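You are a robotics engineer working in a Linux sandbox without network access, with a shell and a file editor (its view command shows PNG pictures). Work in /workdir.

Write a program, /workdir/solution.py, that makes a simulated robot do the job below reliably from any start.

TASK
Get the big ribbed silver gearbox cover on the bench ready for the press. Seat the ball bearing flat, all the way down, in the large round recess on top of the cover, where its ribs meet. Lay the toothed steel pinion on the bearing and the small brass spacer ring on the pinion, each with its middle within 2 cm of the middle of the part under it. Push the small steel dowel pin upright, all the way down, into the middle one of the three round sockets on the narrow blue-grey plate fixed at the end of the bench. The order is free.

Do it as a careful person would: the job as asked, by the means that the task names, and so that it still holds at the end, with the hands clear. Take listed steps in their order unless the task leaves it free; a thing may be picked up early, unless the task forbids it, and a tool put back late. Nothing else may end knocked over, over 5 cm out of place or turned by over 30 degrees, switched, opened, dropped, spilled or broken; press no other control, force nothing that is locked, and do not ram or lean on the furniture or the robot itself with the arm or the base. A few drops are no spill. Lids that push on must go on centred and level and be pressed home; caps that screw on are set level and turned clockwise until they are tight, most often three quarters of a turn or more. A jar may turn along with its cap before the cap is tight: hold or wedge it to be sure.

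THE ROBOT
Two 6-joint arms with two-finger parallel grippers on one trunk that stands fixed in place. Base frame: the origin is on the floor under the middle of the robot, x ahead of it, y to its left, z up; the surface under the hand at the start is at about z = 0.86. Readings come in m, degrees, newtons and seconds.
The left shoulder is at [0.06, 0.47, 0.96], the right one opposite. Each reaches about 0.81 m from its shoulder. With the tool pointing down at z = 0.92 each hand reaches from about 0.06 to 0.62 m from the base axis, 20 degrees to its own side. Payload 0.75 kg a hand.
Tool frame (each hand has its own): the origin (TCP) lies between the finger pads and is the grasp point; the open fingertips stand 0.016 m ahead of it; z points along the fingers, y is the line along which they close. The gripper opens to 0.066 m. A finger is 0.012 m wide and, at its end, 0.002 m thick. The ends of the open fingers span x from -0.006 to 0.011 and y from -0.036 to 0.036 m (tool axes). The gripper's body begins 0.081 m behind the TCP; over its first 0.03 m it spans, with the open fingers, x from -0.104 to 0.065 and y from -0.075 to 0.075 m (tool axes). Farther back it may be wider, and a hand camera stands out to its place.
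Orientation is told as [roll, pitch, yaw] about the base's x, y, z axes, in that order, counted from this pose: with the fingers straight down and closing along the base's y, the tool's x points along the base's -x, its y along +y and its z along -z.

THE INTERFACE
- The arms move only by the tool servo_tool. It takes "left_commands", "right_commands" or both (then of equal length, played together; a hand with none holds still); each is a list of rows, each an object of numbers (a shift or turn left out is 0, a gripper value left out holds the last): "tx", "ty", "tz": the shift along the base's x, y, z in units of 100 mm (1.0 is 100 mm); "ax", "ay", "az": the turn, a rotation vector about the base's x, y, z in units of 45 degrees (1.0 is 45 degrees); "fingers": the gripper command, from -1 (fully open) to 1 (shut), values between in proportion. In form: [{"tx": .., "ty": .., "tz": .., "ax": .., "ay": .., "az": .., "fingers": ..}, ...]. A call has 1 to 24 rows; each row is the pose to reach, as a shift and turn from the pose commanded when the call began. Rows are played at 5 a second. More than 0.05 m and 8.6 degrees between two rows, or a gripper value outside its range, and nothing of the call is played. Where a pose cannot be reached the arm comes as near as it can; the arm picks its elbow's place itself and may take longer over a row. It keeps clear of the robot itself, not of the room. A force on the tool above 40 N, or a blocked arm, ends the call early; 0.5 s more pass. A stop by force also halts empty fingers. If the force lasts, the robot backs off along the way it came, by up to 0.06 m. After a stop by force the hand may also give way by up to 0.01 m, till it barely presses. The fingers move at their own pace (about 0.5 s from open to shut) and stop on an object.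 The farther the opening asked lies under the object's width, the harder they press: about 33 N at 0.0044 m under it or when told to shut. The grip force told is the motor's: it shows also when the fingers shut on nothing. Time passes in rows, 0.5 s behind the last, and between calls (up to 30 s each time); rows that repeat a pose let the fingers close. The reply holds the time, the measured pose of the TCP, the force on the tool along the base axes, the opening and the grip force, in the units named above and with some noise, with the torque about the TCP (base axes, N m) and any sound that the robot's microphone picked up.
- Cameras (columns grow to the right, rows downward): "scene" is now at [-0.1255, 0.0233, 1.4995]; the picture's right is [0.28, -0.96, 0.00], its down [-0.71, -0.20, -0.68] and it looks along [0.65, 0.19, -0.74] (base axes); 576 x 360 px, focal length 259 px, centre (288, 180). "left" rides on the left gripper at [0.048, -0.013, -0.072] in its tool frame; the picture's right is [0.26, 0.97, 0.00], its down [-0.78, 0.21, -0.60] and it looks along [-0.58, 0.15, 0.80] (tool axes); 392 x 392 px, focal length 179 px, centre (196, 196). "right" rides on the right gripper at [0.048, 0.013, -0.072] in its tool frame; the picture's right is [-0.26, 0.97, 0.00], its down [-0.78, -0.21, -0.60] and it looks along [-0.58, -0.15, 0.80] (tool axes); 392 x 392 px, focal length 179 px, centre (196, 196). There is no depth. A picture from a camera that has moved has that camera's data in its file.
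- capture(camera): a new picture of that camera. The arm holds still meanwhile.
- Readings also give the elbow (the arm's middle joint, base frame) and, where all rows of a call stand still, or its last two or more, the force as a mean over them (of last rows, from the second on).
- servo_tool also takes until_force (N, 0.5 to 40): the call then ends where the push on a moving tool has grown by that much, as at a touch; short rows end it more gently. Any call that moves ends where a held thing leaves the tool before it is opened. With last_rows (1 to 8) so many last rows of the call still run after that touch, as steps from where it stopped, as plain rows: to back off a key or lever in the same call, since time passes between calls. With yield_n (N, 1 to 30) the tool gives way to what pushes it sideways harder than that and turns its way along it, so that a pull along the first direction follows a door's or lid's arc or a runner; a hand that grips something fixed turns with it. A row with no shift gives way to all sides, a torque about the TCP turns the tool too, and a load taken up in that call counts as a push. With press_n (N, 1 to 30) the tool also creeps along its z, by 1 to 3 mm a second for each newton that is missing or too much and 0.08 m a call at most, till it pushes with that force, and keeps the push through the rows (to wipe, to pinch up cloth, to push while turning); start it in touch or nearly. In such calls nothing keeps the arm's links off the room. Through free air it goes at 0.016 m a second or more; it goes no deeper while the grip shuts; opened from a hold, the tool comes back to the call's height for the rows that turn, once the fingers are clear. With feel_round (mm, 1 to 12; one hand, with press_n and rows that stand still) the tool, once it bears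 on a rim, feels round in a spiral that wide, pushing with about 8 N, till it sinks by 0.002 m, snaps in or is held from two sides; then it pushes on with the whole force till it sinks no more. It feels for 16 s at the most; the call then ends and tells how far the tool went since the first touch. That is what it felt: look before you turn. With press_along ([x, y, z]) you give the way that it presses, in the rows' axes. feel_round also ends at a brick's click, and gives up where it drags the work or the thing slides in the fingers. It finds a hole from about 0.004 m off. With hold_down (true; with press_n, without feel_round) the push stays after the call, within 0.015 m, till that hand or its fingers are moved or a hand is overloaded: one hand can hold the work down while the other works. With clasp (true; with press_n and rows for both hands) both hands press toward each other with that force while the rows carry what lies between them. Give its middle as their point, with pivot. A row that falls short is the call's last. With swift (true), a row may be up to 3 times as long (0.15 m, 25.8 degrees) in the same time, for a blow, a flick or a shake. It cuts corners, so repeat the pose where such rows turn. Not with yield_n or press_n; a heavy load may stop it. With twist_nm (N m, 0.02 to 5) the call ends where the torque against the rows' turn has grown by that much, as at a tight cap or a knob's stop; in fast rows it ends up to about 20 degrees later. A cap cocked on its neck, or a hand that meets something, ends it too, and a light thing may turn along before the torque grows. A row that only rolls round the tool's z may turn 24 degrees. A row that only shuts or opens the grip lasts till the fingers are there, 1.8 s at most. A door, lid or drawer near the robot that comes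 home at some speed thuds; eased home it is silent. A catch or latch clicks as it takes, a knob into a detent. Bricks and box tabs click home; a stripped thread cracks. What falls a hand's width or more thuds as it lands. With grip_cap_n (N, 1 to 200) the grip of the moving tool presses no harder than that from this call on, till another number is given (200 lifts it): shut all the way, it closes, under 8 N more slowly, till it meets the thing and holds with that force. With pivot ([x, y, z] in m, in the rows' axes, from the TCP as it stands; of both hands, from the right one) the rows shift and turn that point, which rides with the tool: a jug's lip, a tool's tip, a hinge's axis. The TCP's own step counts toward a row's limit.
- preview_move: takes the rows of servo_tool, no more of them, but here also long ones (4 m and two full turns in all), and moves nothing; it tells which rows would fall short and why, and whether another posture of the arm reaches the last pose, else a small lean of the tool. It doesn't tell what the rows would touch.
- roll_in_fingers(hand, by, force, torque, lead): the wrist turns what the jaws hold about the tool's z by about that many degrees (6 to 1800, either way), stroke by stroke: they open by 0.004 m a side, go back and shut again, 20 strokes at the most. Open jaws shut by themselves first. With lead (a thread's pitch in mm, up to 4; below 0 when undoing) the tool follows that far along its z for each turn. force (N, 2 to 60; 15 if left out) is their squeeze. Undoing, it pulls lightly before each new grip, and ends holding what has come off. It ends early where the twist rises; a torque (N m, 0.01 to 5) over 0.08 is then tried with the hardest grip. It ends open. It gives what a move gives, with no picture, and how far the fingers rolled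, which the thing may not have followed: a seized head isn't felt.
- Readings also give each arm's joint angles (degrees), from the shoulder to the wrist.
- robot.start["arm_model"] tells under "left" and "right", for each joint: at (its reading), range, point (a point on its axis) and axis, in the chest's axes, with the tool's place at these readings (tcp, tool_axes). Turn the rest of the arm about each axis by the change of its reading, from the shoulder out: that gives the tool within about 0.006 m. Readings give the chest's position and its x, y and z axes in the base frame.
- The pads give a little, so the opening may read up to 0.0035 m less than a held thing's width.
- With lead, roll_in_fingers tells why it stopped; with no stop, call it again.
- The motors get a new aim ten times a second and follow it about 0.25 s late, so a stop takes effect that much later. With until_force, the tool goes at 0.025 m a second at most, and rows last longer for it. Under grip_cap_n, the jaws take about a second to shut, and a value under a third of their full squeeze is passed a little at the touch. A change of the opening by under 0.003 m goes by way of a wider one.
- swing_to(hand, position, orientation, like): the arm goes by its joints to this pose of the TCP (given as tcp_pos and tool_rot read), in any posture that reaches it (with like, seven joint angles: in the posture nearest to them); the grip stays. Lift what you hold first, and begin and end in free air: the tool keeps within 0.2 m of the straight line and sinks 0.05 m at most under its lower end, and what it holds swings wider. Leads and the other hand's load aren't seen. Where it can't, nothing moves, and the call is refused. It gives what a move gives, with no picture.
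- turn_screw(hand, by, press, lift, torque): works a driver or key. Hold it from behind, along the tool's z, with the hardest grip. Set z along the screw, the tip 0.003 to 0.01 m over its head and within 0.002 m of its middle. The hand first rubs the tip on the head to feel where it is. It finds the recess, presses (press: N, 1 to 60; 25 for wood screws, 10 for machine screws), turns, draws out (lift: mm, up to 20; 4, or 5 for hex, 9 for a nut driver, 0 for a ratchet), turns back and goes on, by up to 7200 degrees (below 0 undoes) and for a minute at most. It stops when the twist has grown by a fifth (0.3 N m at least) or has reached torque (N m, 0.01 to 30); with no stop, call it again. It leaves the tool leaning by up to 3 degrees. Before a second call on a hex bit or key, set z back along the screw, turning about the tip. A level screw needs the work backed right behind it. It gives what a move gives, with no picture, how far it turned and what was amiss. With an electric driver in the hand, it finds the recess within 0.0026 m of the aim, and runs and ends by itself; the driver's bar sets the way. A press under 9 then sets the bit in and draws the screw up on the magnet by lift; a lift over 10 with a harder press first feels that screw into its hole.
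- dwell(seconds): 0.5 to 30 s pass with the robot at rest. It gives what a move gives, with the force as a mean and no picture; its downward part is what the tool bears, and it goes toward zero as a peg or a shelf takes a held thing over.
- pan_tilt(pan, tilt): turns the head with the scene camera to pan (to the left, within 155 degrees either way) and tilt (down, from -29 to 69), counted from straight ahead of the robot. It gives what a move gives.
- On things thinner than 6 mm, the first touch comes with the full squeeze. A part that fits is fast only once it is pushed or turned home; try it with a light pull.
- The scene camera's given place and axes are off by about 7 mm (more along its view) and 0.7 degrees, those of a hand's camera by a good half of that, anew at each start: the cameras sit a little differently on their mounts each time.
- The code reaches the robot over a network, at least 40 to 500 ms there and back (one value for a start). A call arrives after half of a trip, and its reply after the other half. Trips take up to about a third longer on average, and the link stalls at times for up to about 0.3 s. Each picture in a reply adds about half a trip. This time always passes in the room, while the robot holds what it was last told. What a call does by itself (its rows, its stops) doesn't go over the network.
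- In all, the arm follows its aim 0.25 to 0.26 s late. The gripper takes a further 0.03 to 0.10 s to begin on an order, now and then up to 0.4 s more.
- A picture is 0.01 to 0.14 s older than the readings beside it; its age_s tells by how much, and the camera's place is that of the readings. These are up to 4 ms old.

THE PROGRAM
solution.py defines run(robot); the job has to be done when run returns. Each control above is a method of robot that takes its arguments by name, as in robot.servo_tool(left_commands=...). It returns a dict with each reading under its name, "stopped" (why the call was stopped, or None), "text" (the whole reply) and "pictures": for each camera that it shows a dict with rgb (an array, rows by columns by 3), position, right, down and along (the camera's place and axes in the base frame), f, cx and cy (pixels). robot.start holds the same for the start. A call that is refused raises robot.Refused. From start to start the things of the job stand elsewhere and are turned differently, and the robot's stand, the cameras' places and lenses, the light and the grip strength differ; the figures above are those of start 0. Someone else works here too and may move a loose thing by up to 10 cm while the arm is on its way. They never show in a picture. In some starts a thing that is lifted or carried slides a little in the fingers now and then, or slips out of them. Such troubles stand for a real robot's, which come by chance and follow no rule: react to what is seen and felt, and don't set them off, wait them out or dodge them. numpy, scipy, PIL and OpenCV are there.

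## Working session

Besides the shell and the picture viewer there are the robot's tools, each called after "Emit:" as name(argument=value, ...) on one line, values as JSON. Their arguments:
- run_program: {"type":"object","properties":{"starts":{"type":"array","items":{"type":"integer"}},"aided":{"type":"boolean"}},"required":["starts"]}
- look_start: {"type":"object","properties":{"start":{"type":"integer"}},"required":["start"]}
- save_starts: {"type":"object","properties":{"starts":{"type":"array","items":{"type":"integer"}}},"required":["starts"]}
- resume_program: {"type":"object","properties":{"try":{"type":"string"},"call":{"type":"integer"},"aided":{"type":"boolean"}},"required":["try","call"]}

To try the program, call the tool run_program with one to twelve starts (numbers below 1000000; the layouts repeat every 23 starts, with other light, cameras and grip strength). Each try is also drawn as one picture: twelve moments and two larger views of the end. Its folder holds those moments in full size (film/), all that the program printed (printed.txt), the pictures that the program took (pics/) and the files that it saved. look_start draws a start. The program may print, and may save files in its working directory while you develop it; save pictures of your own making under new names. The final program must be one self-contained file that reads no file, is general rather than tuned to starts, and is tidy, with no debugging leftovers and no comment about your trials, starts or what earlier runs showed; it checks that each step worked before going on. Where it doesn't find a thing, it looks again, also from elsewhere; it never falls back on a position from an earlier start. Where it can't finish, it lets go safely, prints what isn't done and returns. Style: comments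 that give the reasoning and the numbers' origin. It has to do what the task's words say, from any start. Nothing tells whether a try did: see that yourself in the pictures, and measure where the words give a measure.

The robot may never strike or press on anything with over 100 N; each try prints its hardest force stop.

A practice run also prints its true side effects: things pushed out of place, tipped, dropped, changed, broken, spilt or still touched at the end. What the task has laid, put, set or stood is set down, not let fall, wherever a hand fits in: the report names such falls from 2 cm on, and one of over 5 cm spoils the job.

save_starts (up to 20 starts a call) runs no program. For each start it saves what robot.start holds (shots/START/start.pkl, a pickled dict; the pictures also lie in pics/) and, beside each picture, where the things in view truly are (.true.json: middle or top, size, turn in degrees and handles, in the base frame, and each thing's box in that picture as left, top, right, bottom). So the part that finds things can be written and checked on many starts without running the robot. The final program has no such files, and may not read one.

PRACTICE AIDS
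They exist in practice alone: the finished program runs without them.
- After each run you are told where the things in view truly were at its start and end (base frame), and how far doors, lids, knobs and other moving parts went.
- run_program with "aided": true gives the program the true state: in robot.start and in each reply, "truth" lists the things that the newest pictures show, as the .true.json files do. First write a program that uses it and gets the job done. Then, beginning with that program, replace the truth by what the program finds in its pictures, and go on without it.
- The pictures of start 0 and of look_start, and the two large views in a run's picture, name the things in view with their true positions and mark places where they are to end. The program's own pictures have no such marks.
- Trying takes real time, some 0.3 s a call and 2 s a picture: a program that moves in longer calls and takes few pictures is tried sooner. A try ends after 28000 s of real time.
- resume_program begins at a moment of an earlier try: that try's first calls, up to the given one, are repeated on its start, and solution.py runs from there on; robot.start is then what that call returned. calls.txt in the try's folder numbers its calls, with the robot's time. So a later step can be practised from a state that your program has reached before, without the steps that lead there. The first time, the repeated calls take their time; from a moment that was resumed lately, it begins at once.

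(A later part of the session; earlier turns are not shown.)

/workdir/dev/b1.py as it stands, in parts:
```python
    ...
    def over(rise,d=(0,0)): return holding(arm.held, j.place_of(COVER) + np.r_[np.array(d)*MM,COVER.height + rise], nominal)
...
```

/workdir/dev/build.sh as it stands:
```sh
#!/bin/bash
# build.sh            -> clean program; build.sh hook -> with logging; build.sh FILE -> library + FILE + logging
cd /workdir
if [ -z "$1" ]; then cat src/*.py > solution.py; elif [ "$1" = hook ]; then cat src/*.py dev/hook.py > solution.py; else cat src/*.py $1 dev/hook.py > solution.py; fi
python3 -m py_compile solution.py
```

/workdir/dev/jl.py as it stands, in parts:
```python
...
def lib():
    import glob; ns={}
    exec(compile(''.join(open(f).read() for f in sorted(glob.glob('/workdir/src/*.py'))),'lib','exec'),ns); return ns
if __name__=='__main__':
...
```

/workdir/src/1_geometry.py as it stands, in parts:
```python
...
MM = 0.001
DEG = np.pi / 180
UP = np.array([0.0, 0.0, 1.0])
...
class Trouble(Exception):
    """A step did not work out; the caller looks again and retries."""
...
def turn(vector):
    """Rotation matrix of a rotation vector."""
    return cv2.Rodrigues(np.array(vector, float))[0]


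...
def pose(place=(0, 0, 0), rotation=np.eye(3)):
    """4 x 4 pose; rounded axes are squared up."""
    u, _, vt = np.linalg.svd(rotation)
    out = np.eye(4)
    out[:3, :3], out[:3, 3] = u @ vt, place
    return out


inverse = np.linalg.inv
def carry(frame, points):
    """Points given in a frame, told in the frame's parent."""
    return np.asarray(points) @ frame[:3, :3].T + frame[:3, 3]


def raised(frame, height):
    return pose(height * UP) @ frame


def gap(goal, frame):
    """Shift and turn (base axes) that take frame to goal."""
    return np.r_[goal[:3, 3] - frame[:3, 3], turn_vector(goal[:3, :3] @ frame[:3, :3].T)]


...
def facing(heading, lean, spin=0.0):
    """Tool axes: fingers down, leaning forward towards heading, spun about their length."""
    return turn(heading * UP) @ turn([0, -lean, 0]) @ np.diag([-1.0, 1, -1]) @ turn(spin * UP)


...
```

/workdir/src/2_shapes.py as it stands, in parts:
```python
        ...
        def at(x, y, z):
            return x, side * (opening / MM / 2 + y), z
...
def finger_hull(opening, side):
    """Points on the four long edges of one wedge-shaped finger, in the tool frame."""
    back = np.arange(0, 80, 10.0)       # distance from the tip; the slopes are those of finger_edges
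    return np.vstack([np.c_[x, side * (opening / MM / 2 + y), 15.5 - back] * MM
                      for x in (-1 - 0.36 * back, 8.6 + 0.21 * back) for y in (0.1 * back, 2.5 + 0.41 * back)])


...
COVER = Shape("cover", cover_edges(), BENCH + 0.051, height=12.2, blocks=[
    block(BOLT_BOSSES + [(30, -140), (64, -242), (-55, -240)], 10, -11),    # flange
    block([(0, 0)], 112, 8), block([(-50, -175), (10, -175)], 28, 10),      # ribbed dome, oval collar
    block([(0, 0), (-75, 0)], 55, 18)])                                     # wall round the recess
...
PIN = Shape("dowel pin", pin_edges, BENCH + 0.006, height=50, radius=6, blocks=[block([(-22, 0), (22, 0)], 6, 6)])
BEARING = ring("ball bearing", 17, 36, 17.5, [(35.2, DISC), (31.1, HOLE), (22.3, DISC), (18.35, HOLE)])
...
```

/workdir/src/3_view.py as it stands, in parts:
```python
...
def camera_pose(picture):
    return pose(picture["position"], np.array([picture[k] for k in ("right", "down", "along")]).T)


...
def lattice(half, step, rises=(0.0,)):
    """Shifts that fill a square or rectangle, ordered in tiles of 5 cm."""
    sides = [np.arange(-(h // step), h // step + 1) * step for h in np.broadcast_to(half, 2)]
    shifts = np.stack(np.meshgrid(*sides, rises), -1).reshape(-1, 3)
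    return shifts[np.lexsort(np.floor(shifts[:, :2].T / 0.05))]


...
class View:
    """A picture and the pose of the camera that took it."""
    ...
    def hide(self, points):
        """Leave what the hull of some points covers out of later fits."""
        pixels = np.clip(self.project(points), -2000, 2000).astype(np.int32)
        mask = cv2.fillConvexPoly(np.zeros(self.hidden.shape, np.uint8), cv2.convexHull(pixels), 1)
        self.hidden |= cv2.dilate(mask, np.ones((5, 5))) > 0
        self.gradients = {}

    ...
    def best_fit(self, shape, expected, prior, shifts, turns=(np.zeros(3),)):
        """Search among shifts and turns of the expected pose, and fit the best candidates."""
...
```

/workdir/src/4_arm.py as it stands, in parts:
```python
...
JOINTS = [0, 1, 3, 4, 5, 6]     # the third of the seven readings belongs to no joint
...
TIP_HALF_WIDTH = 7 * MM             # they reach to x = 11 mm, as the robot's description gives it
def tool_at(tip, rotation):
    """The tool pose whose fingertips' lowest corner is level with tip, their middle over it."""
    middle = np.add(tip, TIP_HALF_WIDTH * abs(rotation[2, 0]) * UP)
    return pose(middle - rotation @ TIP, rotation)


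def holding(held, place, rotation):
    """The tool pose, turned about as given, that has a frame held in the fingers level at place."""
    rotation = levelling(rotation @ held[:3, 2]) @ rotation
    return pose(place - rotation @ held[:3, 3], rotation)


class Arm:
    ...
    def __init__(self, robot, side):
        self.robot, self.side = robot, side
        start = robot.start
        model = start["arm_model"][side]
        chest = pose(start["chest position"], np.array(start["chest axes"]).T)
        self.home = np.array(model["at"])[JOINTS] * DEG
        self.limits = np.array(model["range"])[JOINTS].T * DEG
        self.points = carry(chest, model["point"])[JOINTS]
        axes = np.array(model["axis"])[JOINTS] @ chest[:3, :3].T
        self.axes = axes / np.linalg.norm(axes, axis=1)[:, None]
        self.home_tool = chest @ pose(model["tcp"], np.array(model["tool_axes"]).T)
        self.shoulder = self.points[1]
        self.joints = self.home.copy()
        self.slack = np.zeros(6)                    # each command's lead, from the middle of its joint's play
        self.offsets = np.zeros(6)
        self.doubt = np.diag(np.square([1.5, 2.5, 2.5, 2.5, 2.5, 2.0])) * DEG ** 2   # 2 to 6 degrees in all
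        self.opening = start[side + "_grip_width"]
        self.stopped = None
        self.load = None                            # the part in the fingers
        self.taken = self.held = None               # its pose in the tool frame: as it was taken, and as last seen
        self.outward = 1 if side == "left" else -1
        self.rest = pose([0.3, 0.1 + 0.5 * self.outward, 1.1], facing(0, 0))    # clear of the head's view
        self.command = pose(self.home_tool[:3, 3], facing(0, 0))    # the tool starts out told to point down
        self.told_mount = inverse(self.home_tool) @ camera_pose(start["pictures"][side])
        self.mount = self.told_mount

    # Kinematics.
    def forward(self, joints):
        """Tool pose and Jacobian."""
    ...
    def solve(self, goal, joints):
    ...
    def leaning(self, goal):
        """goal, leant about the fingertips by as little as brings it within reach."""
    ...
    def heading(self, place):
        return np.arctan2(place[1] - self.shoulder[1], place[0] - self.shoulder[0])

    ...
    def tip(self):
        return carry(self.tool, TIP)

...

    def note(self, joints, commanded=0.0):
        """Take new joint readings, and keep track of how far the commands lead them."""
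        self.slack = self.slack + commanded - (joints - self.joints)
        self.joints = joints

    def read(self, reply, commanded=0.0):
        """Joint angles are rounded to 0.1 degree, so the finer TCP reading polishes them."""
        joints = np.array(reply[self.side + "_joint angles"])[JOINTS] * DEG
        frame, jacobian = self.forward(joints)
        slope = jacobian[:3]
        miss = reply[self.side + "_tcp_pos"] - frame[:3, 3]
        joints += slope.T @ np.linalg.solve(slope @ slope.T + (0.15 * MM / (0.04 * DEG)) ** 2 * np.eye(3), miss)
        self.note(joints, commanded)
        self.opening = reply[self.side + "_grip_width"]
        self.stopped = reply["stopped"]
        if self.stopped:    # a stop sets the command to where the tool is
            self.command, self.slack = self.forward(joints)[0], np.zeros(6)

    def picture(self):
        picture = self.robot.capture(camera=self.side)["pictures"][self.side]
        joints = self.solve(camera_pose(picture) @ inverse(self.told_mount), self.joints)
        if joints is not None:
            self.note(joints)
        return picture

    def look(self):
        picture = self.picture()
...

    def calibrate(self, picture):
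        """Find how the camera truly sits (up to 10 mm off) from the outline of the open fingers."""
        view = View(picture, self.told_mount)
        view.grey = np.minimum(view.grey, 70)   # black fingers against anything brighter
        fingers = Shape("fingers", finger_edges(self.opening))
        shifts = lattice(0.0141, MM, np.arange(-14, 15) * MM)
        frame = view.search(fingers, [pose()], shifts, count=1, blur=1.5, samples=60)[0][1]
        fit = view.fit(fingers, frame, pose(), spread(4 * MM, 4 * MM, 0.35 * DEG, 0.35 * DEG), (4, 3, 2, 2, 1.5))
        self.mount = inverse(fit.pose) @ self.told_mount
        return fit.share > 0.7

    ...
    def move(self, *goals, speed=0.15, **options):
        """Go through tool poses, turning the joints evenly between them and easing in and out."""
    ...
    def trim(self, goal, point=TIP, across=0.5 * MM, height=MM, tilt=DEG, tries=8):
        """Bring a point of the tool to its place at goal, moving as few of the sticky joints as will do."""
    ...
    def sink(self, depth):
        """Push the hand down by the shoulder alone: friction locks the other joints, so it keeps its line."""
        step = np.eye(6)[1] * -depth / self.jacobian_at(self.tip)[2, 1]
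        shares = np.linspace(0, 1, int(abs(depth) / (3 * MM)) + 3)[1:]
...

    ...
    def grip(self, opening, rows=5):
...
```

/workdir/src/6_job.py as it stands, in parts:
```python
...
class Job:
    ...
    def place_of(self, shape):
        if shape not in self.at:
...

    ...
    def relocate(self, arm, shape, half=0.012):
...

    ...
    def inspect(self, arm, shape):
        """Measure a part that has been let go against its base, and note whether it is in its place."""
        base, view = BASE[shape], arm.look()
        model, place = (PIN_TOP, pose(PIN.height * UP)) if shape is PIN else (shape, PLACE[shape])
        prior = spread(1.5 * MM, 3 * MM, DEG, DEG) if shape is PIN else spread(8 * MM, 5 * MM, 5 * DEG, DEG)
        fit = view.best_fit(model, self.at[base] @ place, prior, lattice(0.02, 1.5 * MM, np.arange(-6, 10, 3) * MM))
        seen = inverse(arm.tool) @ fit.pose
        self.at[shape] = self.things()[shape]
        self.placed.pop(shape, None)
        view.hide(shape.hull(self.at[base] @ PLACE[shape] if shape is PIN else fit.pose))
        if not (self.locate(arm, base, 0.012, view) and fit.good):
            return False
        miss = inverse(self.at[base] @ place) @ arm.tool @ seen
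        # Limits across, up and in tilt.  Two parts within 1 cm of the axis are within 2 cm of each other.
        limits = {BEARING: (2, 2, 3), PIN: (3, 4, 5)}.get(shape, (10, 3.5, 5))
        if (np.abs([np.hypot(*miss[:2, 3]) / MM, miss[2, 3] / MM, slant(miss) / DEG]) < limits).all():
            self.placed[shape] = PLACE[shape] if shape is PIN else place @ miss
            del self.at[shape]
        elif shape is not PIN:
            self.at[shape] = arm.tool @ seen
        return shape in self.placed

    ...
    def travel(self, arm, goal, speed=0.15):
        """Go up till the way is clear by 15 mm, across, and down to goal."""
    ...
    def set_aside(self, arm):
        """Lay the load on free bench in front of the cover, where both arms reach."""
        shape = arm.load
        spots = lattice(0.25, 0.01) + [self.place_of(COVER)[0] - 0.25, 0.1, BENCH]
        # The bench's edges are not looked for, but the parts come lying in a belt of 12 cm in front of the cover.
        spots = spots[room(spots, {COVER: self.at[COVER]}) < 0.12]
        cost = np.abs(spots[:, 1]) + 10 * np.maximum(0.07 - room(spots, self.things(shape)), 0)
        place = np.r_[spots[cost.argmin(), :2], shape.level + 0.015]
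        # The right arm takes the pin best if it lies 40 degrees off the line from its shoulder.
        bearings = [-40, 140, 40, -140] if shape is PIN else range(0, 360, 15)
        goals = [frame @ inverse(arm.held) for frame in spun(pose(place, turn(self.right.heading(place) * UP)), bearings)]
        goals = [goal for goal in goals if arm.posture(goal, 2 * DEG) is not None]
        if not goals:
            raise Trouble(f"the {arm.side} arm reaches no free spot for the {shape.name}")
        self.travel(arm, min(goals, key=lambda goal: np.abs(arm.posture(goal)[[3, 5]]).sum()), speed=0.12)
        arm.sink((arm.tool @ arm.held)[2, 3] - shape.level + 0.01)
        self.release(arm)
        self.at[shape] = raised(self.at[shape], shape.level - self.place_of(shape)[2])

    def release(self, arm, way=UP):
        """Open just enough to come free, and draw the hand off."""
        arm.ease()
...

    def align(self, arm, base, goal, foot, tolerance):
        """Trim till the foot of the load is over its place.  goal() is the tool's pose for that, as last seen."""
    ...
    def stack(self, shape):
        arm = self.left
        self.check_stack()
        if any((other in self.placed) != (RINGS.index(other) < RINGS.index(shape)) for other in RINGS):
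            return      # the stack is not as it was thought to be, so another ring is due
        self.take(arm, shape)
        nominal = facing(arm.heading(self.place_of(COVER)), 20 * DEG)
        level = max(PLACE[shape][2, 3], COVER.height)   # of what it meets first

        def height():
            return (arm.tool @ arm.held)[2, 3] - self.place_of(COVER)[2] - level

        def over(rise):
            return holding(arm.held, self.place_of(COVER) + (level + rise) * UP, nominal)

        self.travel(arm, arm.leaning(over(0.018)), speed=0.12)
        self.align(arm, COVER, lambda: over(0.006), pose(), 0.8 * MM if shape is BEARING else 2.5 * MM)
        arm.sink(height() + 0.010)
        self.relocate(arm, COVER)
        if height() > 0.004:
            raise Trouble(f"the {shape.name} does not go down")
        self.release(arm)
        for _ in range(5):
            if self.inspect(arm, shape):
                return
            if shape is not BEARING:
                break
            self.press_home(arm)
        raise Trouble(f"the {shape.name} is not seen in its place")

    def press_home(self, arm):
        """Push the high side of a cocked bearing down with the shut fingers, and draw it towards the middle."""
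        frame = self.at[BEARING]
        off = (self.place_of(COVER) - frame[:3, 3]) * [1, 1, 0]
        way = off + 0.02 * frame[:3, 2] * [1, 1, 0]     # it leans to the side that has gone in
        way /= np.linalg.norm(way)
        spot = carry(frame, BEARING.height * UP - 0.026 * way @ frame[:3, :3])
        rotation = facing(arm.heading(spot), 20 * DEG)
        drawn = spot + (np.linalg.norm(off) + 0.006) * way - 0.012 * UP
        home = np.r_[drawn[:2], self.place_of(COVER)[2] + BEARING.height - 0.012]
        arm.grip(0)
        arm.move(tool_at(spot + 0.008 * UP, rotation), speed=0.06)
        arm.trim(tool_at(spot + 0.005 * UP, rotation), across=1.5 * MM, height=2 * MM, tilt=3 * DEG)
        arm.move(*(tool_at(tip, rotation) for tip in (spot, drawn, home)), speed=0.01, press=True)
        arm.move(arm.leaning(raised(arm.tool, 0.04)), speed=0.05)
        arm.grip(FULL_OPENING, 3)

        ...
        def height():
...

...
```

```bash
cd /workdir
cat > dev/ed.py <<'E'
def sub(f,a,b):
    f='/workdir/src/'+{1:'1_geometry',2:'2_shapes',3:'3_view',4:'4_arm',5:'5_plan',6:'6_job'}[f]+'.py'
    s=open(f).read(); assert s.count(a)==1,(f,s.count(a),a); open(f,'w').write(s.replace(a,b))
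def span(f,a,b,new):
    f='/workdir/src/'+{1:'1_geometry',2:'2_shapes',3:'3_view',4:'4_arm',5:'5_plan',6:'6_job'}[f]+'.py'
    s=open(f).read(); assert s.count(a)==1,(f,s.count(a),a); i=s.index(a); j=s.index(b,i+1) if b else len(s); open(f,'w').write(s[:i]+new+s[j:])
E
cd dev; python3 - <<'E'
from ed import *
span(4,'    def note(self','    def calibrate(','''    def read(self, reply, commanded=0.0):
        """Take the readings after a call that has changed the joints' commands by so much."""
        # Joint angles are rounded to 0.1 degree, so the finer TCP reading polishes them.
        joints = np.array(reply[self.side + "_joint angles"])[JOINTS] * DEG
        frame, jacobian = self.forward(joints)
        slope = jacobian[:3]
        miss = reply[self.side + "_tcp_pos"] - frame[:3, 3]
        joints += slope.T @ np.linalg.solve(slope @ slope.T + (0.15 * MM / (0.04 * DEG)) ** 2 * np.eye(3), miss)
        self.joints, self.slack = joints, self.slack + commanded - (joints - self.joints)
        self.opening = reply[self.side + "_grip_width"]
        self.stopped = reply["stopped"]
        if self.stopped:    # a stop sets the command to where the tool is
            self.command, self.slack = self.forward(joints)[0], np.zeros(6)

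    def look(self):
        view = View(self.robot.capture(camera=self.side)["pictures"][self.side], self.tool @ self.mount)
        for side in (1, -1):
            view.hide(carry(self.tool, finger_hull(self.opening, side)))
        return view

''')
sub(4,'''        self.told_mount = inverse(self.home_tool) @ camera_pose(start["pictures"][side])
        self.mount = self.told_mount
''','''        self.mount = inverse(self.home_tool) @ camera_pose(start["pictures"][side])   # the camera on the tool
''')
sub(4,'View(picture, self.told_mount)','View(picture, self.mount)')
sub(4,'inverse(fit.pose) @ self.told_mount','inverse(fit.pose) @ self.mount')
span(6,'        def over(rise):\n            return holding(arm.held, self.place_of(COVER) + (level','        self.release(arm)\n        for _ in range(5)','''        def over(rise):
            return holding(arm.held, self.place_of(COVER) + aim + (level + rise) * UP, nominal)

        aim, tolerance = np.zeros(3), 0.7 * MM if shape is BEARING else 4 * MM
        self.travel(arm, arm.leaning(over(0.018)), speed=0.12)
        for _ in range(15):
            self.align(arm, COVER, lambda: over(0.004), pose(), tolerance)
            arm.sink(height() + 0.009)
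            self.relocate(arm, COVER)
            miss = gap(self.at[COVER], arm.tool @ arm.held)[:3] * [1, 1, 0]
            if height() < 0.003 and np.linalg.norm(miss) < tolerance or shape is BEARING and height() < -0.004:
                break
            aim += 0.4 * miss   # the hand drifts a little on its way down
            arm.move(raised(arm.tool, 0.005), speed=0.03)
        else:
            raise Trouble(f"the {shape.name} does not go down into its place")
''')
sub(6,'for _ in range(5):\n            if self.inspect','for _ in range(3):\n            if self.inspect')
span(6,'        """Push the high side of a cocked','        arm.move(arm.leaning(raised(arm.tool, 0.04))','''        """Push the high side of a cocked bearing down with the shut fingers."""
        frame = self.at[BEARING]
        high = frame[2, :3] * [1, 1, 0]
        spot = carry(frame, BEARING.height * UP + 0.028 * high / np.linalg.norm(high))
        rotation = facing(arm.heading(spot), 20 * DEG)
        spot -= TIP_HALF_WIDTH * rotation[:, 0] * [1, 1, 0]     # the tips' lowest corner does the pushing
        arm.grip(0)
        arm.move(tool_at(spot + 0.008 * UP, rotation), speed=0.06)
        arm.trim(tool_at(spot + 0.005 * UP, rotation), across=1.5 * MM, height=2 * MM, tilt=3 * DEG)
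        arm.sink(arm.tip[2] - self.place_of(COVER)[2] - BEARING.height + 0.008)
''')
sub(6,'''        fit = view.best_fit(model, self.at[base] @ place, prior, lattice(0.02, 1.5 * MM, np.arange(-6, 10, 3) * MM))
''','''        tilts = [np.zeros(3)] + [turn(angle * DEG * UP)[0] * 9 * DEG for angle in range(0, 360, 60)]
        fit = view.best_fit(model, self.at[base] @ place, prior, lattice(0.015, 1.5 * MM, np.arange(-6, 10, 3) * MM),
                            tilts if shape is BEARING else tilts[:1])
''')
sub(6,'{BEARING: (2, 2, 3), PIN: (3, 4, 5)}.get(shape, (10, 3.5, 5))','{BEARING: (3, 4, 3.5), PIN: (3, 4, 5)}.get(shape, (10, 6.5, 6))')
E
cd ..; sed -i "s/^wrap(Arm,'calibrate'.*/wrap(Arm,'calibrate',before=lambda a,p:setattr(a,'_m',a.mount),after=lambda a,r,p:say('mount',r,gap(a.mount,a._m)\/D6))/" dev/hook.py; dev/build.sh hook
```

```text
(no output)
```

Emit:
run_program(starts=[0,3,7,13], aided=true)

```text
start 0: the program ran to its end; ended at 485 s after 212 calls; force stops 0; side effects: none; picture: runs/024_start0/film.png
truly, at the start (base frame, m): ball bearing middle [0.365, 0.076, 0.868], turned -93.0 degrees; cover bearing seat top [0.57, 0.22, 0.911], turned -44.0 degrees; steel pinion middle [0.34, 0.35, 0.871], turned 103.0 degrees; twelve millimetre brass spacer middle [0.277, -0.049, 0.866], turned 42.0 degrees; dowel pin middle [0.445, -0.06, 0.866], turned -90.0 degrees; middle dowel socket top [0.63, -0.15, 0.868], turned -90.0 degrees; gearbox cover middle [0.575, 0.171, 0.895], turned -90.0 degrees; upper bench drawer middle [0.439, 0.147, 0.713], slid to 0.0 (shut 0.0, open 0.38); sponge middle [0.45, 0.55, 0.876]
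truly, at the end (base frame, m): ball bearing middle [0.57, 0.22, 0.926], turned -68.0 degrees; cover bearing seat top [0.57, 0.22, 0.911], turned -44.0 degrees; steel pinion middle [0.34, 0.35, 0.871], turned 103.0 degrees; twelve millimetre brass spacer middle [0.277, -0.049, 0.866], turned 42.0 degrees; dowel pin middle [0.63, -0.151, 0.893], turned 117.0 degrees; middle dowel socket top [0.63, -0.15, 0.868], turned -90.0 degrees; sponge middle [0.45, 0.55, 0.876]
truly, parts that move: upper bench drawer slides from 0 (shut) to 380 (open) mm: 0 at the start, 0 to 0 on the way, 0 at the end; gauge plunger slides from 0 (shut) to 35 (open) mm: -0 at the start, -0 to -0 on the way, -0 at the end; lower bench drawer slides from 0 (shut) to 380 (open) mm: 0 at the start, 0 to 0 on the way, 0 at the end
12 the ball bearing is not where it was
85 the ball bearing is not seen in its place
99 the ball bearing is not where the head camera showed it
113 the ball bearing is not where the head camera showed it
127 the ball bearing is not where the head camera showed it
141 the ball bearing is not where the head camera showed it
155 the ball bearing is not where the head camera showed it
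212 not done: ball bearing, pinion, spacer ring
calls 212 t 485 cpu 112

start 3: the program ran to its end; ended at 312 s after 154 calls; force stops 0; side effects: none; picture: runs/024_start3/film.png
truly, at the start (base frame, m): ball bearing middle [0.327, 0.259, 0.868], turned 85.0 degrees; cover bearing seat top [0.57, 0.27, 0.911], turned -44.0 degrees; steel pinion middle [0.349, 0.402, 0.871], turned -180.0 degrees; twelve millimetre brass spacer middle [0.359, 0.133, 0.866], turned 136.0 degrees; dowel pin middle [0.445, -0.01, 0.866], turned -90.0 degrees; middle dowel socket top [0.63, -0.1, 0.868], turned -90.0 degrees; gearbox cover middle [0.575, 0.221, 0.895], turned -90.0 degrees; upper bench drawer middle [0.439, 0.197, 0.713], slid to 0.0 (shut 0.0, open 0.38)
truly, at the end (base frame, m): ball bearing middle [0.57, 0.27, 0.92], turned 104.0 degrees; cover bearing seat top [0.57, 0.27, 0.911], turned -44.0 degrees; steel pinion middle [0.571, 0.27, 0.94], turned 172.0 degrees; twelve millimetre brass spacer middle [0.567, 0.271, 0.957], turned 159.0 degrees; middle dowel socket top [0.63, -0.1, 0.868], turned -90.0 degrees; sponge middle [0.45, 0.6, 0.876]
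truly, parts that move: upper bench drawer slides from 0 (shut) to 380 (open) mm: 0 at the start, 0 to 0 on the way, 0 at the end; gauge plunger slides from 0 (shut) to 35 (open) mm: -0 at the start, -0 to -0 on the way, -0 at the end; lower bench drawer slides from 0 (shut) to 380 (open) mm: 0 at the start, 0 to 0 on the way, 0 at the end
154 not done: nothing
calls 154 t 312 cpu 19

start 7: the program ran to its end; ended at 340 s after 171 calls; force stops 0; side effects: none; picture: runs/024_start7/film.png
truly, at the start (base frame, m): ball bearing middle [0.291, 0.13, 0.868], turned -8.0 degrees; cover bearing seat top [0.52, 0.17, 0.911], turned -44.0 degrees; steel pinion middle [0.274, 0.264, 0.871], turned 34.0 degrees; twelve millimetre brass spacer middle [0.246, -0.074, 0.866], turned 150.0 degrees; dowel pin middle [0.395, -0.11, 0.866], turned -90.0 degrees; middle dowel socket top [0.58, -0.2, 0.868], turned -90.0 degrees; gearbox cover middle [0.525, 0.121, 0.895], turned -90.0 degrees; upper bench drawer middle [0.389, 0.097, 0.713], slid to 0.0 (shut 0.0, open 0.38)
truly, at the end (base frame, m): ball bearing middle [0.52, 0.17, 0.92], turned 19.0 degrees; cover bearing seat top [0.52, 0.17, 0.911], turned -44.0 degrees; steel pinion middle [0.519, 0.171, 0.94], turned 48.0 degrees; twelve millimetre brass spacer middle [0.519, 0.17, 0.957], turned 178.0 degrees; dowel pin middle [0.58, -0.2, 0.893], turned 100.0 degrees; middle dowel socket top [0.58, -0.2, 0.868], turned -90.0 degrees; sponge middle [0.4, 0.5, 0.876]; gauge plunger middle [0.7, 0.53, 1.006], slid to -0.0 (shut 0.0, open 0.035)
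truly, parts that move: upper bench drawer slides from 0 (shut) to 380 (open) mm: 0 at the start, 0 to 0 on the way, 0 at the end; gauge plunger slides from 0 (shut) to 35 (open) mm: -0 at the start, -0 to -0 on the way, -0 at the end; lower bench drawer slides from 0 (shut) to 380 (open) mm: 0 at the start, 0 to 0 on the way, 0 at the end
24 the cover is not where it was
171 not done: nothing
calls 171 t 340 cpu 32

start 13: the program ran to its end; ended at 427 s after 205 calls; force stops 0; side effects: none; picture: runs/024_start13/film.png
truly, at the start (base frame, m): ball bearing middle [0.306, 0.073, 0.868], turned 153.0 degrees; cover bearing seat top [0.52, 0.17, 0.911], turned -44.0 degrees; steel pinion middle [0.271, 0.233, 0.871], turned 123.0 degrees; twelve millimetre brass spacer middle [0.215, 0.087, 0.866], turned 90.0 degrees; dowel pin middle [0.395, -0.11, 0.866], turned -90.0 degrees; middle dowel socket top [0.58, -0.2, 0.868], turned -90.0 degrees; gearbox cover middle [0.525, 0.121, 0.895], turned -90.0 degrees; sponge middle [0.4, 0.5, 0.876]; upper bench drawer middle [0.389, 0.097, 0.713], slid to 0.0 (shut 0.0, open 0.38)
truly, at the end (base frame, m): ball bearing middle [0.52, 0.17, 0.92], turned 180.0 degrees; cover bearing seat top [0.52, 0.17, 0.911], turned -44.0 degrees; steel pinion middle [0.52, 0.171, 0.94], turned 140.0 degrees; twelve millimetre brass spacer middle [0.519, 0.169, 0.957], turned 121.0 degrees; dowel pin middle [0.58, -0.201, 0.893], turned 109.0 degrees; middle dowel socket top [0.58, -0.2, 0.868], turned -90.0 degrees; sponge middle [0.4, 0.5, 0.876]; gauge plunger middle [0.7, 0.53, 1.006], slid to -0.0 (shut 0.0, open 0.035)
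truly, parts that move: upper bench drawer slides from 0 (shut) to 380 (open) mm: 0 at the start, 0 to 0 on the way, 0 at the end; gauge plunger slides from 0 (shut) to 35 (open) mm: -0 at the start, -0 to -0 on the way, -0 at the end; lower bench drawer slides from 0 (shut) to 380 (open) mm: 0 at the start, 0 to 0 on the way, 0 at the end
20 the left arm was stopped: stopped in row 8 (left hand): the held thing left the tool; the commanded pose is now the measured one
91 the pinion is no longer held as it was
205 not done: nothing
calls 205 t 427 cpu 43
```

```bash
cd /workdir; ls; ls runs | tail -20; wc -l src/*.py dev/*.py; cat dev/build.sh
```

```text
__pycache__
dev
pics
runs
shots
solution.py
src
start0
v
016_start2
016_start7
017_start0
017_start7
018_start0
019_start0
020_start0
021_start0
021_start3
021_start7
022_start0
022_start13
022_start3
022_start7
023_start0
023_start3
024_start0
024_start13
024_start3
024_start7
    92 src/1_geometry.py
   150 src/2_shapes.py
   152 src/3_view.py
   267 src/4_arm.py
    67 src/5_plan.py
   472 src/6_job.py
    19 dev/b1.py
    54 dev/ba1.py
    36 dev/ba2.py
    22 dev/ba3.py
    20 dev/ba4.py
    24 dev/ba5.py
    27 dev/cal.py
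    17 dev/cmp.py
    10 dev/cq.py
    14 dev/cv.py
     6 dev/ed.py
    82 dev/edge.py
    37 dev/ek.py
    25 dev/ek2.py
    39 dev/ek3.py
    16 dev/fing.py
    18 dev/fing2.py
    46 dev/fing3.py
     9 dev/fm.py
    12 dev/fv.py
    56 dev/hook.py
    26 dev/hp.py
    18 dev/jl.py
    26 dev/kin.py
    14 dev/lay.py
    14 dev/mont.py
    18 dev/p1.py
    12 dev/p2.py
    36 dev/p3.py
    17 dev/pl.py
    18 dev/plot.py
     8 dev/pm.py
    16 dev/pt.py
     8 dev/pv.py
    16 dev/rc.py
    17 dev/sc.py
    10 dev/sv.py
    21 dev/sv2.py
     9 dev/sv3.py
    43 dev/t1.py
    55 dev/t2.py
    55 dev/t3.py
    48 dev/t4.py
     4 dev/t5.py
    25 dev/vis0.py
    44 dev/x0.py
  2367 total
#!/bin/bash
# build.sh            -> clean program; build.sh hook -> with logging; build.sh FILE -> library + FILE + logging
cd /workdir
if [ -z "$1" ]; then cat src/*.py > solution.py; elif [ "$1" = hook ]; then cat src/*.py dev/hook.py > solution.py; else cat src/*.py $1 dev/hook.py > solution.py; fi
python3 -m py_compile solution.py
```

```bash
cd /workdir; cat src/1_geometry.py src/2_shapes.py
```

```text
"""Get the gearbox cover ready for the press.

The left arm seats the bearing and lays the pinion and the spacer on it; the
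right arm stands the dowel pin in the middle socket.

The arms read a centimetre or more wrong, while the bearing has 0.5 mm of play
and the pin 1 mm.  So the head camera only tells roughly where things are.
All fine work goes by the hand cameras: an edge model of each part is fitted to
the picture, which gives its pose against the fingers seen in the same camera.
Lengths are in metres, except in the tables of the parts' shapes (millimetres).
"""
import itertools

import cv2
import numpy as np

MM = 0.001
DEG = np.pi / 180
UP = np.array([0.0, 0.0, 1.0])
BENCH = 0.86    # height of the bench top, as the robot's description gives it


class Trouble(Exception):
    """A step did not work out; the caller looks again and retries."""


# ---------------------------------------------------------------- geometry

def turn(vector):
    """Rotation matrix of a rotation vector."""
    return cv2.Rodrigues(np.array(vector, float))[0]


def turn_vector(rotation):
    """Rotation vector of a rotation matrix."""
    skew = (rotation - rotation.T)[[2, 0, 1], [1, 2, 0]] / 2
    sine, cosine = np.linalg.norm(skew), (np.trace(rotation) - 1) / 2
    if sine < 1e-6:
        return skew if cosine > 0 else cv2.Rodrigues(rotation.copy())[0].ravel()
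    return skew * np.arctan2(sine, cosine) / sine


def pose(place=(0, 0, 0), rotation=np.eye(3)):
    """4 x 4 pose; rounded axes are squared up."""
    u, _, vt = np.linalg.svd(rotation)
    out = np.eye(4)
    out[:3, :3], out[:3, 3] = u @ vt, place
    return out


inverse = np.linalg.inv


def carry(frame, points):
    """Points given in a frame, told in the frame's parent."""
    return np.asarray(points) @ frame[:3, :3].T + frame[:3, 3]


def raised(frame, height):
    return pose(height * UP) @ frame


def gap(goal, frame):
    """Shift and turn (base axes) that take frame to goal."""
    return np.r_[goal[:3, 3] - frame[:3, 3], turn_vector(goal[:3, :3] @ frame[:3, :3].T)]


def nudged(frame, step):
    """The frame shifted, and turned about its own origin."""
    return pose(frame[:3, 3] + step[:3], turn(step[3:]) @ frame[:3, :3])


def levelling(axis):
    """The shortest turn that takes an axis straight up."""
    normal = np.cross(axis, UP)
    sine = np.linalg.norm(normal)
    return turn(normal * np.arctan2(sine, axis[2]) / max(sine, 1e-9))


def slant(frame):
    return np.arccos(np.clip(frame[2, 2], -1, 1))


def facing(heading, lean, spin=0.0):
    """Tool axes: fingers down, leaning forward towards heading, spun about their length."""
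    return turn(heading * UP) @ turn([0, -lean, 0]) @ np.diag([-1.0, 1, -1]) @ turn(spin * UP)


def wrapped(angle):
    return (angle + np.pi) % (2 * np.pi) - np.pi


# ------------------------------------------------------------------ shapes
# A shape is a table of edge samples: the point, the direction from the bright
# side of the edge to the dark one, and the edge's own direction.  Flat machined
# tops show brighter than the bevels, walls and holes round them, so most edges
# are the borders of top faces.  The sizes were measured on close-up pictures.

DISC, HOLE = 1, -1


def circle(radius, z, kind, x=0.0, y=0.0, span=(0, 360), step=3.0):
    count = max(10, int((span[1] - span[0]) * DEG * radius / step))
    angle = (span[0] + (np.arange(count) + 0.5) * (span[1] - span[0]) / count) * DEG
    out = np.c_[np.cos(angle), np.sin(angle), np.zeros(count)]
    return np.c_[([x, y, z] + radius * out) * MM, kind * out, np.cross(UP, out)]


def line(start, end, dark, step=3.0):
    run = np.subtract(end, start)
    length = np.linalg.norm(run)
    count = max(3, int(length / step))
    points = start + run * (np.arange(count)[:, None] + 0.5) / count
    return np.c_[points * MM, np.tile(np.r_[dark, run / length], (count, 1))]


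RECESS_EDGES = np.vstack([circle(21.8, 0, HOLE), circle(36.95, 12.2, HOLE), circle(43.2, 12.2, DISC)])
BOLT_BOSSES = [(-122.1, -190.3), (-136.0, -60.0), (-133.3, 59.5), (-81.4, 121.0), (-5.2, 145.6),
               (72.4, 125.9), (127.3, 68.3), (143.7, -15.2), (113.8, -89.4)]


def cover_edges():
    """The cover's top, from the middle of the recess's floor."""
    edges = [RECESS_EDGES, circle(12.85, 8.2, HOLE, -84.9, -18.0), circle(17.05, 8.2, DISC, -84.9, -18.0)]
    for x, y in BOLT_BOSSES:
        edges += [circle(11.3, -11.6, DISC, x, y), circle(5.05, -11.6, HOLE, x, y)]
    for x, y in [(-18.4, 106.4), (103.6, -27.9), (-99.7, -70.3), (-74.8, -140.5), (69.2, 82.4)]:
        edges += [circle(8.6, 8.0, DISC, x, y), circle(3.75, 8.0, HOLE, x, y)]        # inner bosses
    for x, y in [(-27.7, 48.5), (48.5, 27.7), (28.2, -48.3)]:
        edges.append(circle(6.5, 18.5, DISC, x, y))
    # The keyhole-shaped wall round the recess: arcs between those three studs, and three sides.
    for span in [(-120, -75), (-50, 18), (42, 108)]:
        edges += [circle(52.95, 17.05, HOLE, span=span), circle(57.55, 17.05, DISC, span=span)]
    for half, end, out in [(40.4, -119.9, -1), (44.8, -124.5, 1)]:
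        edges.append(line((end, -33, 17.05), (end, 33, 17.05), (-out, 0, 0)))
        edges += [line((-108, side * half, 17.05), (-45, side * half, 17.05), (0, side * out, 0))
                  for side in (1, -1)]
    return np.vstack(edges)


def socket_edges(x):
    return np.vstack([circle(19.05, 24, DISC, x, step=2), circle(8.05, 24, HOLE, x, step=2)])


def plate_edges(eye, _up):
    """Three sockets in a row along x, from the floor of the middle one; the plate is darker than the bench."""
    edges = [socket_edges(x) for x in (-65, 0, 65)]
    for side in (1, -1):
        # A side that faces the eye shows down to the bench, any other to the foot of its bevel.
        zx, zy = np.where(side * eye[:2] / MM > [100, 35], -6, -1)
        edges += [line((side * 100, -28, zx), (side * 100, 28, zx), (-side, 0, 0), 4),
                  line((-92, side * 34.9, zy), (92, side * 34.9, zy), (0, -side, 0), 4)]
    return np.vstack(edges)


def finger_edges(opening):
    """Outline of the black fingers in the tool frame: tip, back edge and front ridge of each."""
    edges = []
    for side in (1, -1):
        def at(x, y, z):
            return x, side * (opening / MM / 2 + y), z
        edges += [line(at(-2, 0, 14.8), at(5, 0, 15.3), (0, 0, -1), 0.6),
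                  line(at(-2, 0.3, 12), at(-20.7, 5.5, -40), (1, 0, 0), 1.8),
                  line(at(8.9, 3.1, 14), at(13, 11.1, -5.5), (-1, 0, 0), 1)]
    return np.vstack(edges)


def pin_edges(eye, up):
    """The 12 x 50 mm pin (axis x, from its middle) as seen from eye: a dark outline."""
    eye = eye / MM
    distance = np.hypot(*eye[1:])
    towards = np.arctan2(eye[2], eye[1])
    graze = np.arccos(min(6 / distance, 1))
    edges = []
    for angle in (towards - graze, towards + graze):
        out = np.array([0, np.cos(angle), np.sin(angle)])
        edges.append(line(6 * out - [23, 0, 0], 6 * out + [23, 0, 0], -out, 1.5))
    for end in (1, -1):
        if end * up[0] > 0.7:   # an end face that looks up shows as a bright disc
            edges.append(PIN_TOP.edges(eye, up)[:, [2, 0, 1, 5, 3, 4, 8, 6, 7]] + np.eye(9)[0] * 25 * end * MM)
            continue
        # An end that faces the eye shows the far half of its rim as outline, the other end the near half.
        angle = towards + np.pi * (end * eye[0] > 25) + np.linspace(-1, 1, 15)
        out = np.c_[np.zeros(15), np.cos(angle), np.sin(angle)]
        edges.append(np.c_[(5.6 * out + [24.3 * end, 0, 0]) * MM, -out - [end, 0, 0], np.cross([1, 0, 0], out)])
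    return np.vstack(edges)


def finger_hull(opening, side):
    """Points on the four long edges of one wedge-shaped finger, in the tool frame."""
    back = np.arange(0, 80, 10.0)       # distance from the tip; the slopes are those of finger_edges
    return np.vstack([np.c_[x, side * (opening / MM / 2 + y), 15.5 - back] * MM
                      for x in (-1 - 0.36 * back, 8.6 + 0.21 * back) for y in (0.1 * back, 2.5 + 0.41 * back)])


def block(corners, margin, top):
    """An upright obstacle: a polygon (or line, or point) grown by margin, and the height of its top."""
    return np.c_[corners, np.full(len(corners), top)] * MM, margin * MM


class Shape:
    def __init__(self, name, edges, level=BENCH, height=0.0, radius=0.0, bore=0.0, brass=False, blocks=()):
        self.name, self.brass, self.blocks = name, brass, blocks
        self.edges = edges if callable(edges) else lambda eye, up: edges
        self.level = level      # height of the shape's origin while it lies on the bench
        self.height, self.radius, self.bore = height * MM, radius * MM, bore * MM

    def hull(self, frame):
        """Points round both ends of a round part."""
        rims = [circle(self.radius / MM + 1, z, DISC, step=8)[:, :3] for z in (0, self.height / MM)]
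        points = np.vstack(rims)
        return carry(frame, points[:, [2, 0, 1]] - [self.height / 2, 0, 0] if self is PIN else points)


def ring(name, height, radius, bore, circles, brass=False):
    """A ring-shaped part, from the middle of its underside."""
    edges = np.vstack([circle(r, height, kind, step=2) for r, kind in circles])
    return Shape(name, edges, BENCH, height, radius, bore, brass, [block([(0, 0)], radius, height)])


# The height of the cover and of the plate is the depth of the hole that takes a part.
COVER = Shape("cover", cover_edges(), BENCH + 0.051, height=12.2, blocks=[
    block(BOLT_BOSSES + [(30, -140), (64, -242), (-55, -240)], 10, -11),    # flange
    block([(0, 0)], 112, 8), block([(-50, -175), (10, -175)], 28, 10),      # ribbed dome, oval collar
    block([(0, 0), (-75, 0)], 55, 18)])                                     # wall round the recess
PLATE = Shape("socket plate", plate_edges, BENCH + 0.008, height=24, blocks=[
    block([(-100, -35), (100, -35), (100, 35), (-100, 35)], 0, 2), block([(-65, 0), (65, 0)], 20, 24)])
PIN = Shape("dowel pin", pin_edges, BENCH + 0.006, height=50, radius=6, blocks=[block([(-22, 0), (22, 0)], 6, 6)])
BEARING = ring("ball bearing", 17, 36, 17.5, [(35.2, DISC), (31.1, HOLE), (22.3, DISC), (18.35, HOLE)])
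PINION = ring("pinion", 22, 36, 12.5, [(24.4, HOLE), (19.75, DISC), (13.15, HOLE)])
SPACER = ring("spacer ring", 12, 19, 10.5, [(18.6, DISC), (10.95, HOLE)], brass=True)

PIN_TOP = Shape("pin's top", circle(4.6, 0, DISC, step=0.6), radius=6)

# Features that are quick to search for because they look the same however their owner is turned.
RECESS = Shape("recess", RECESS_EDGES, COVER.level)
SOCKET = Shape("socket", socket_edges(0), PLATE.level)
# From afar the pin is only a bright streak between two dark ones.
STREAK = Shape("streak", np.vstack([line((-22, side * y, 3), (22, side * y, 3), (0, side * dark, 0), 4)
                                    for side in (1, -1) for y, dark in ((3, 1), (8.5, -1))]), PIN.level)
```

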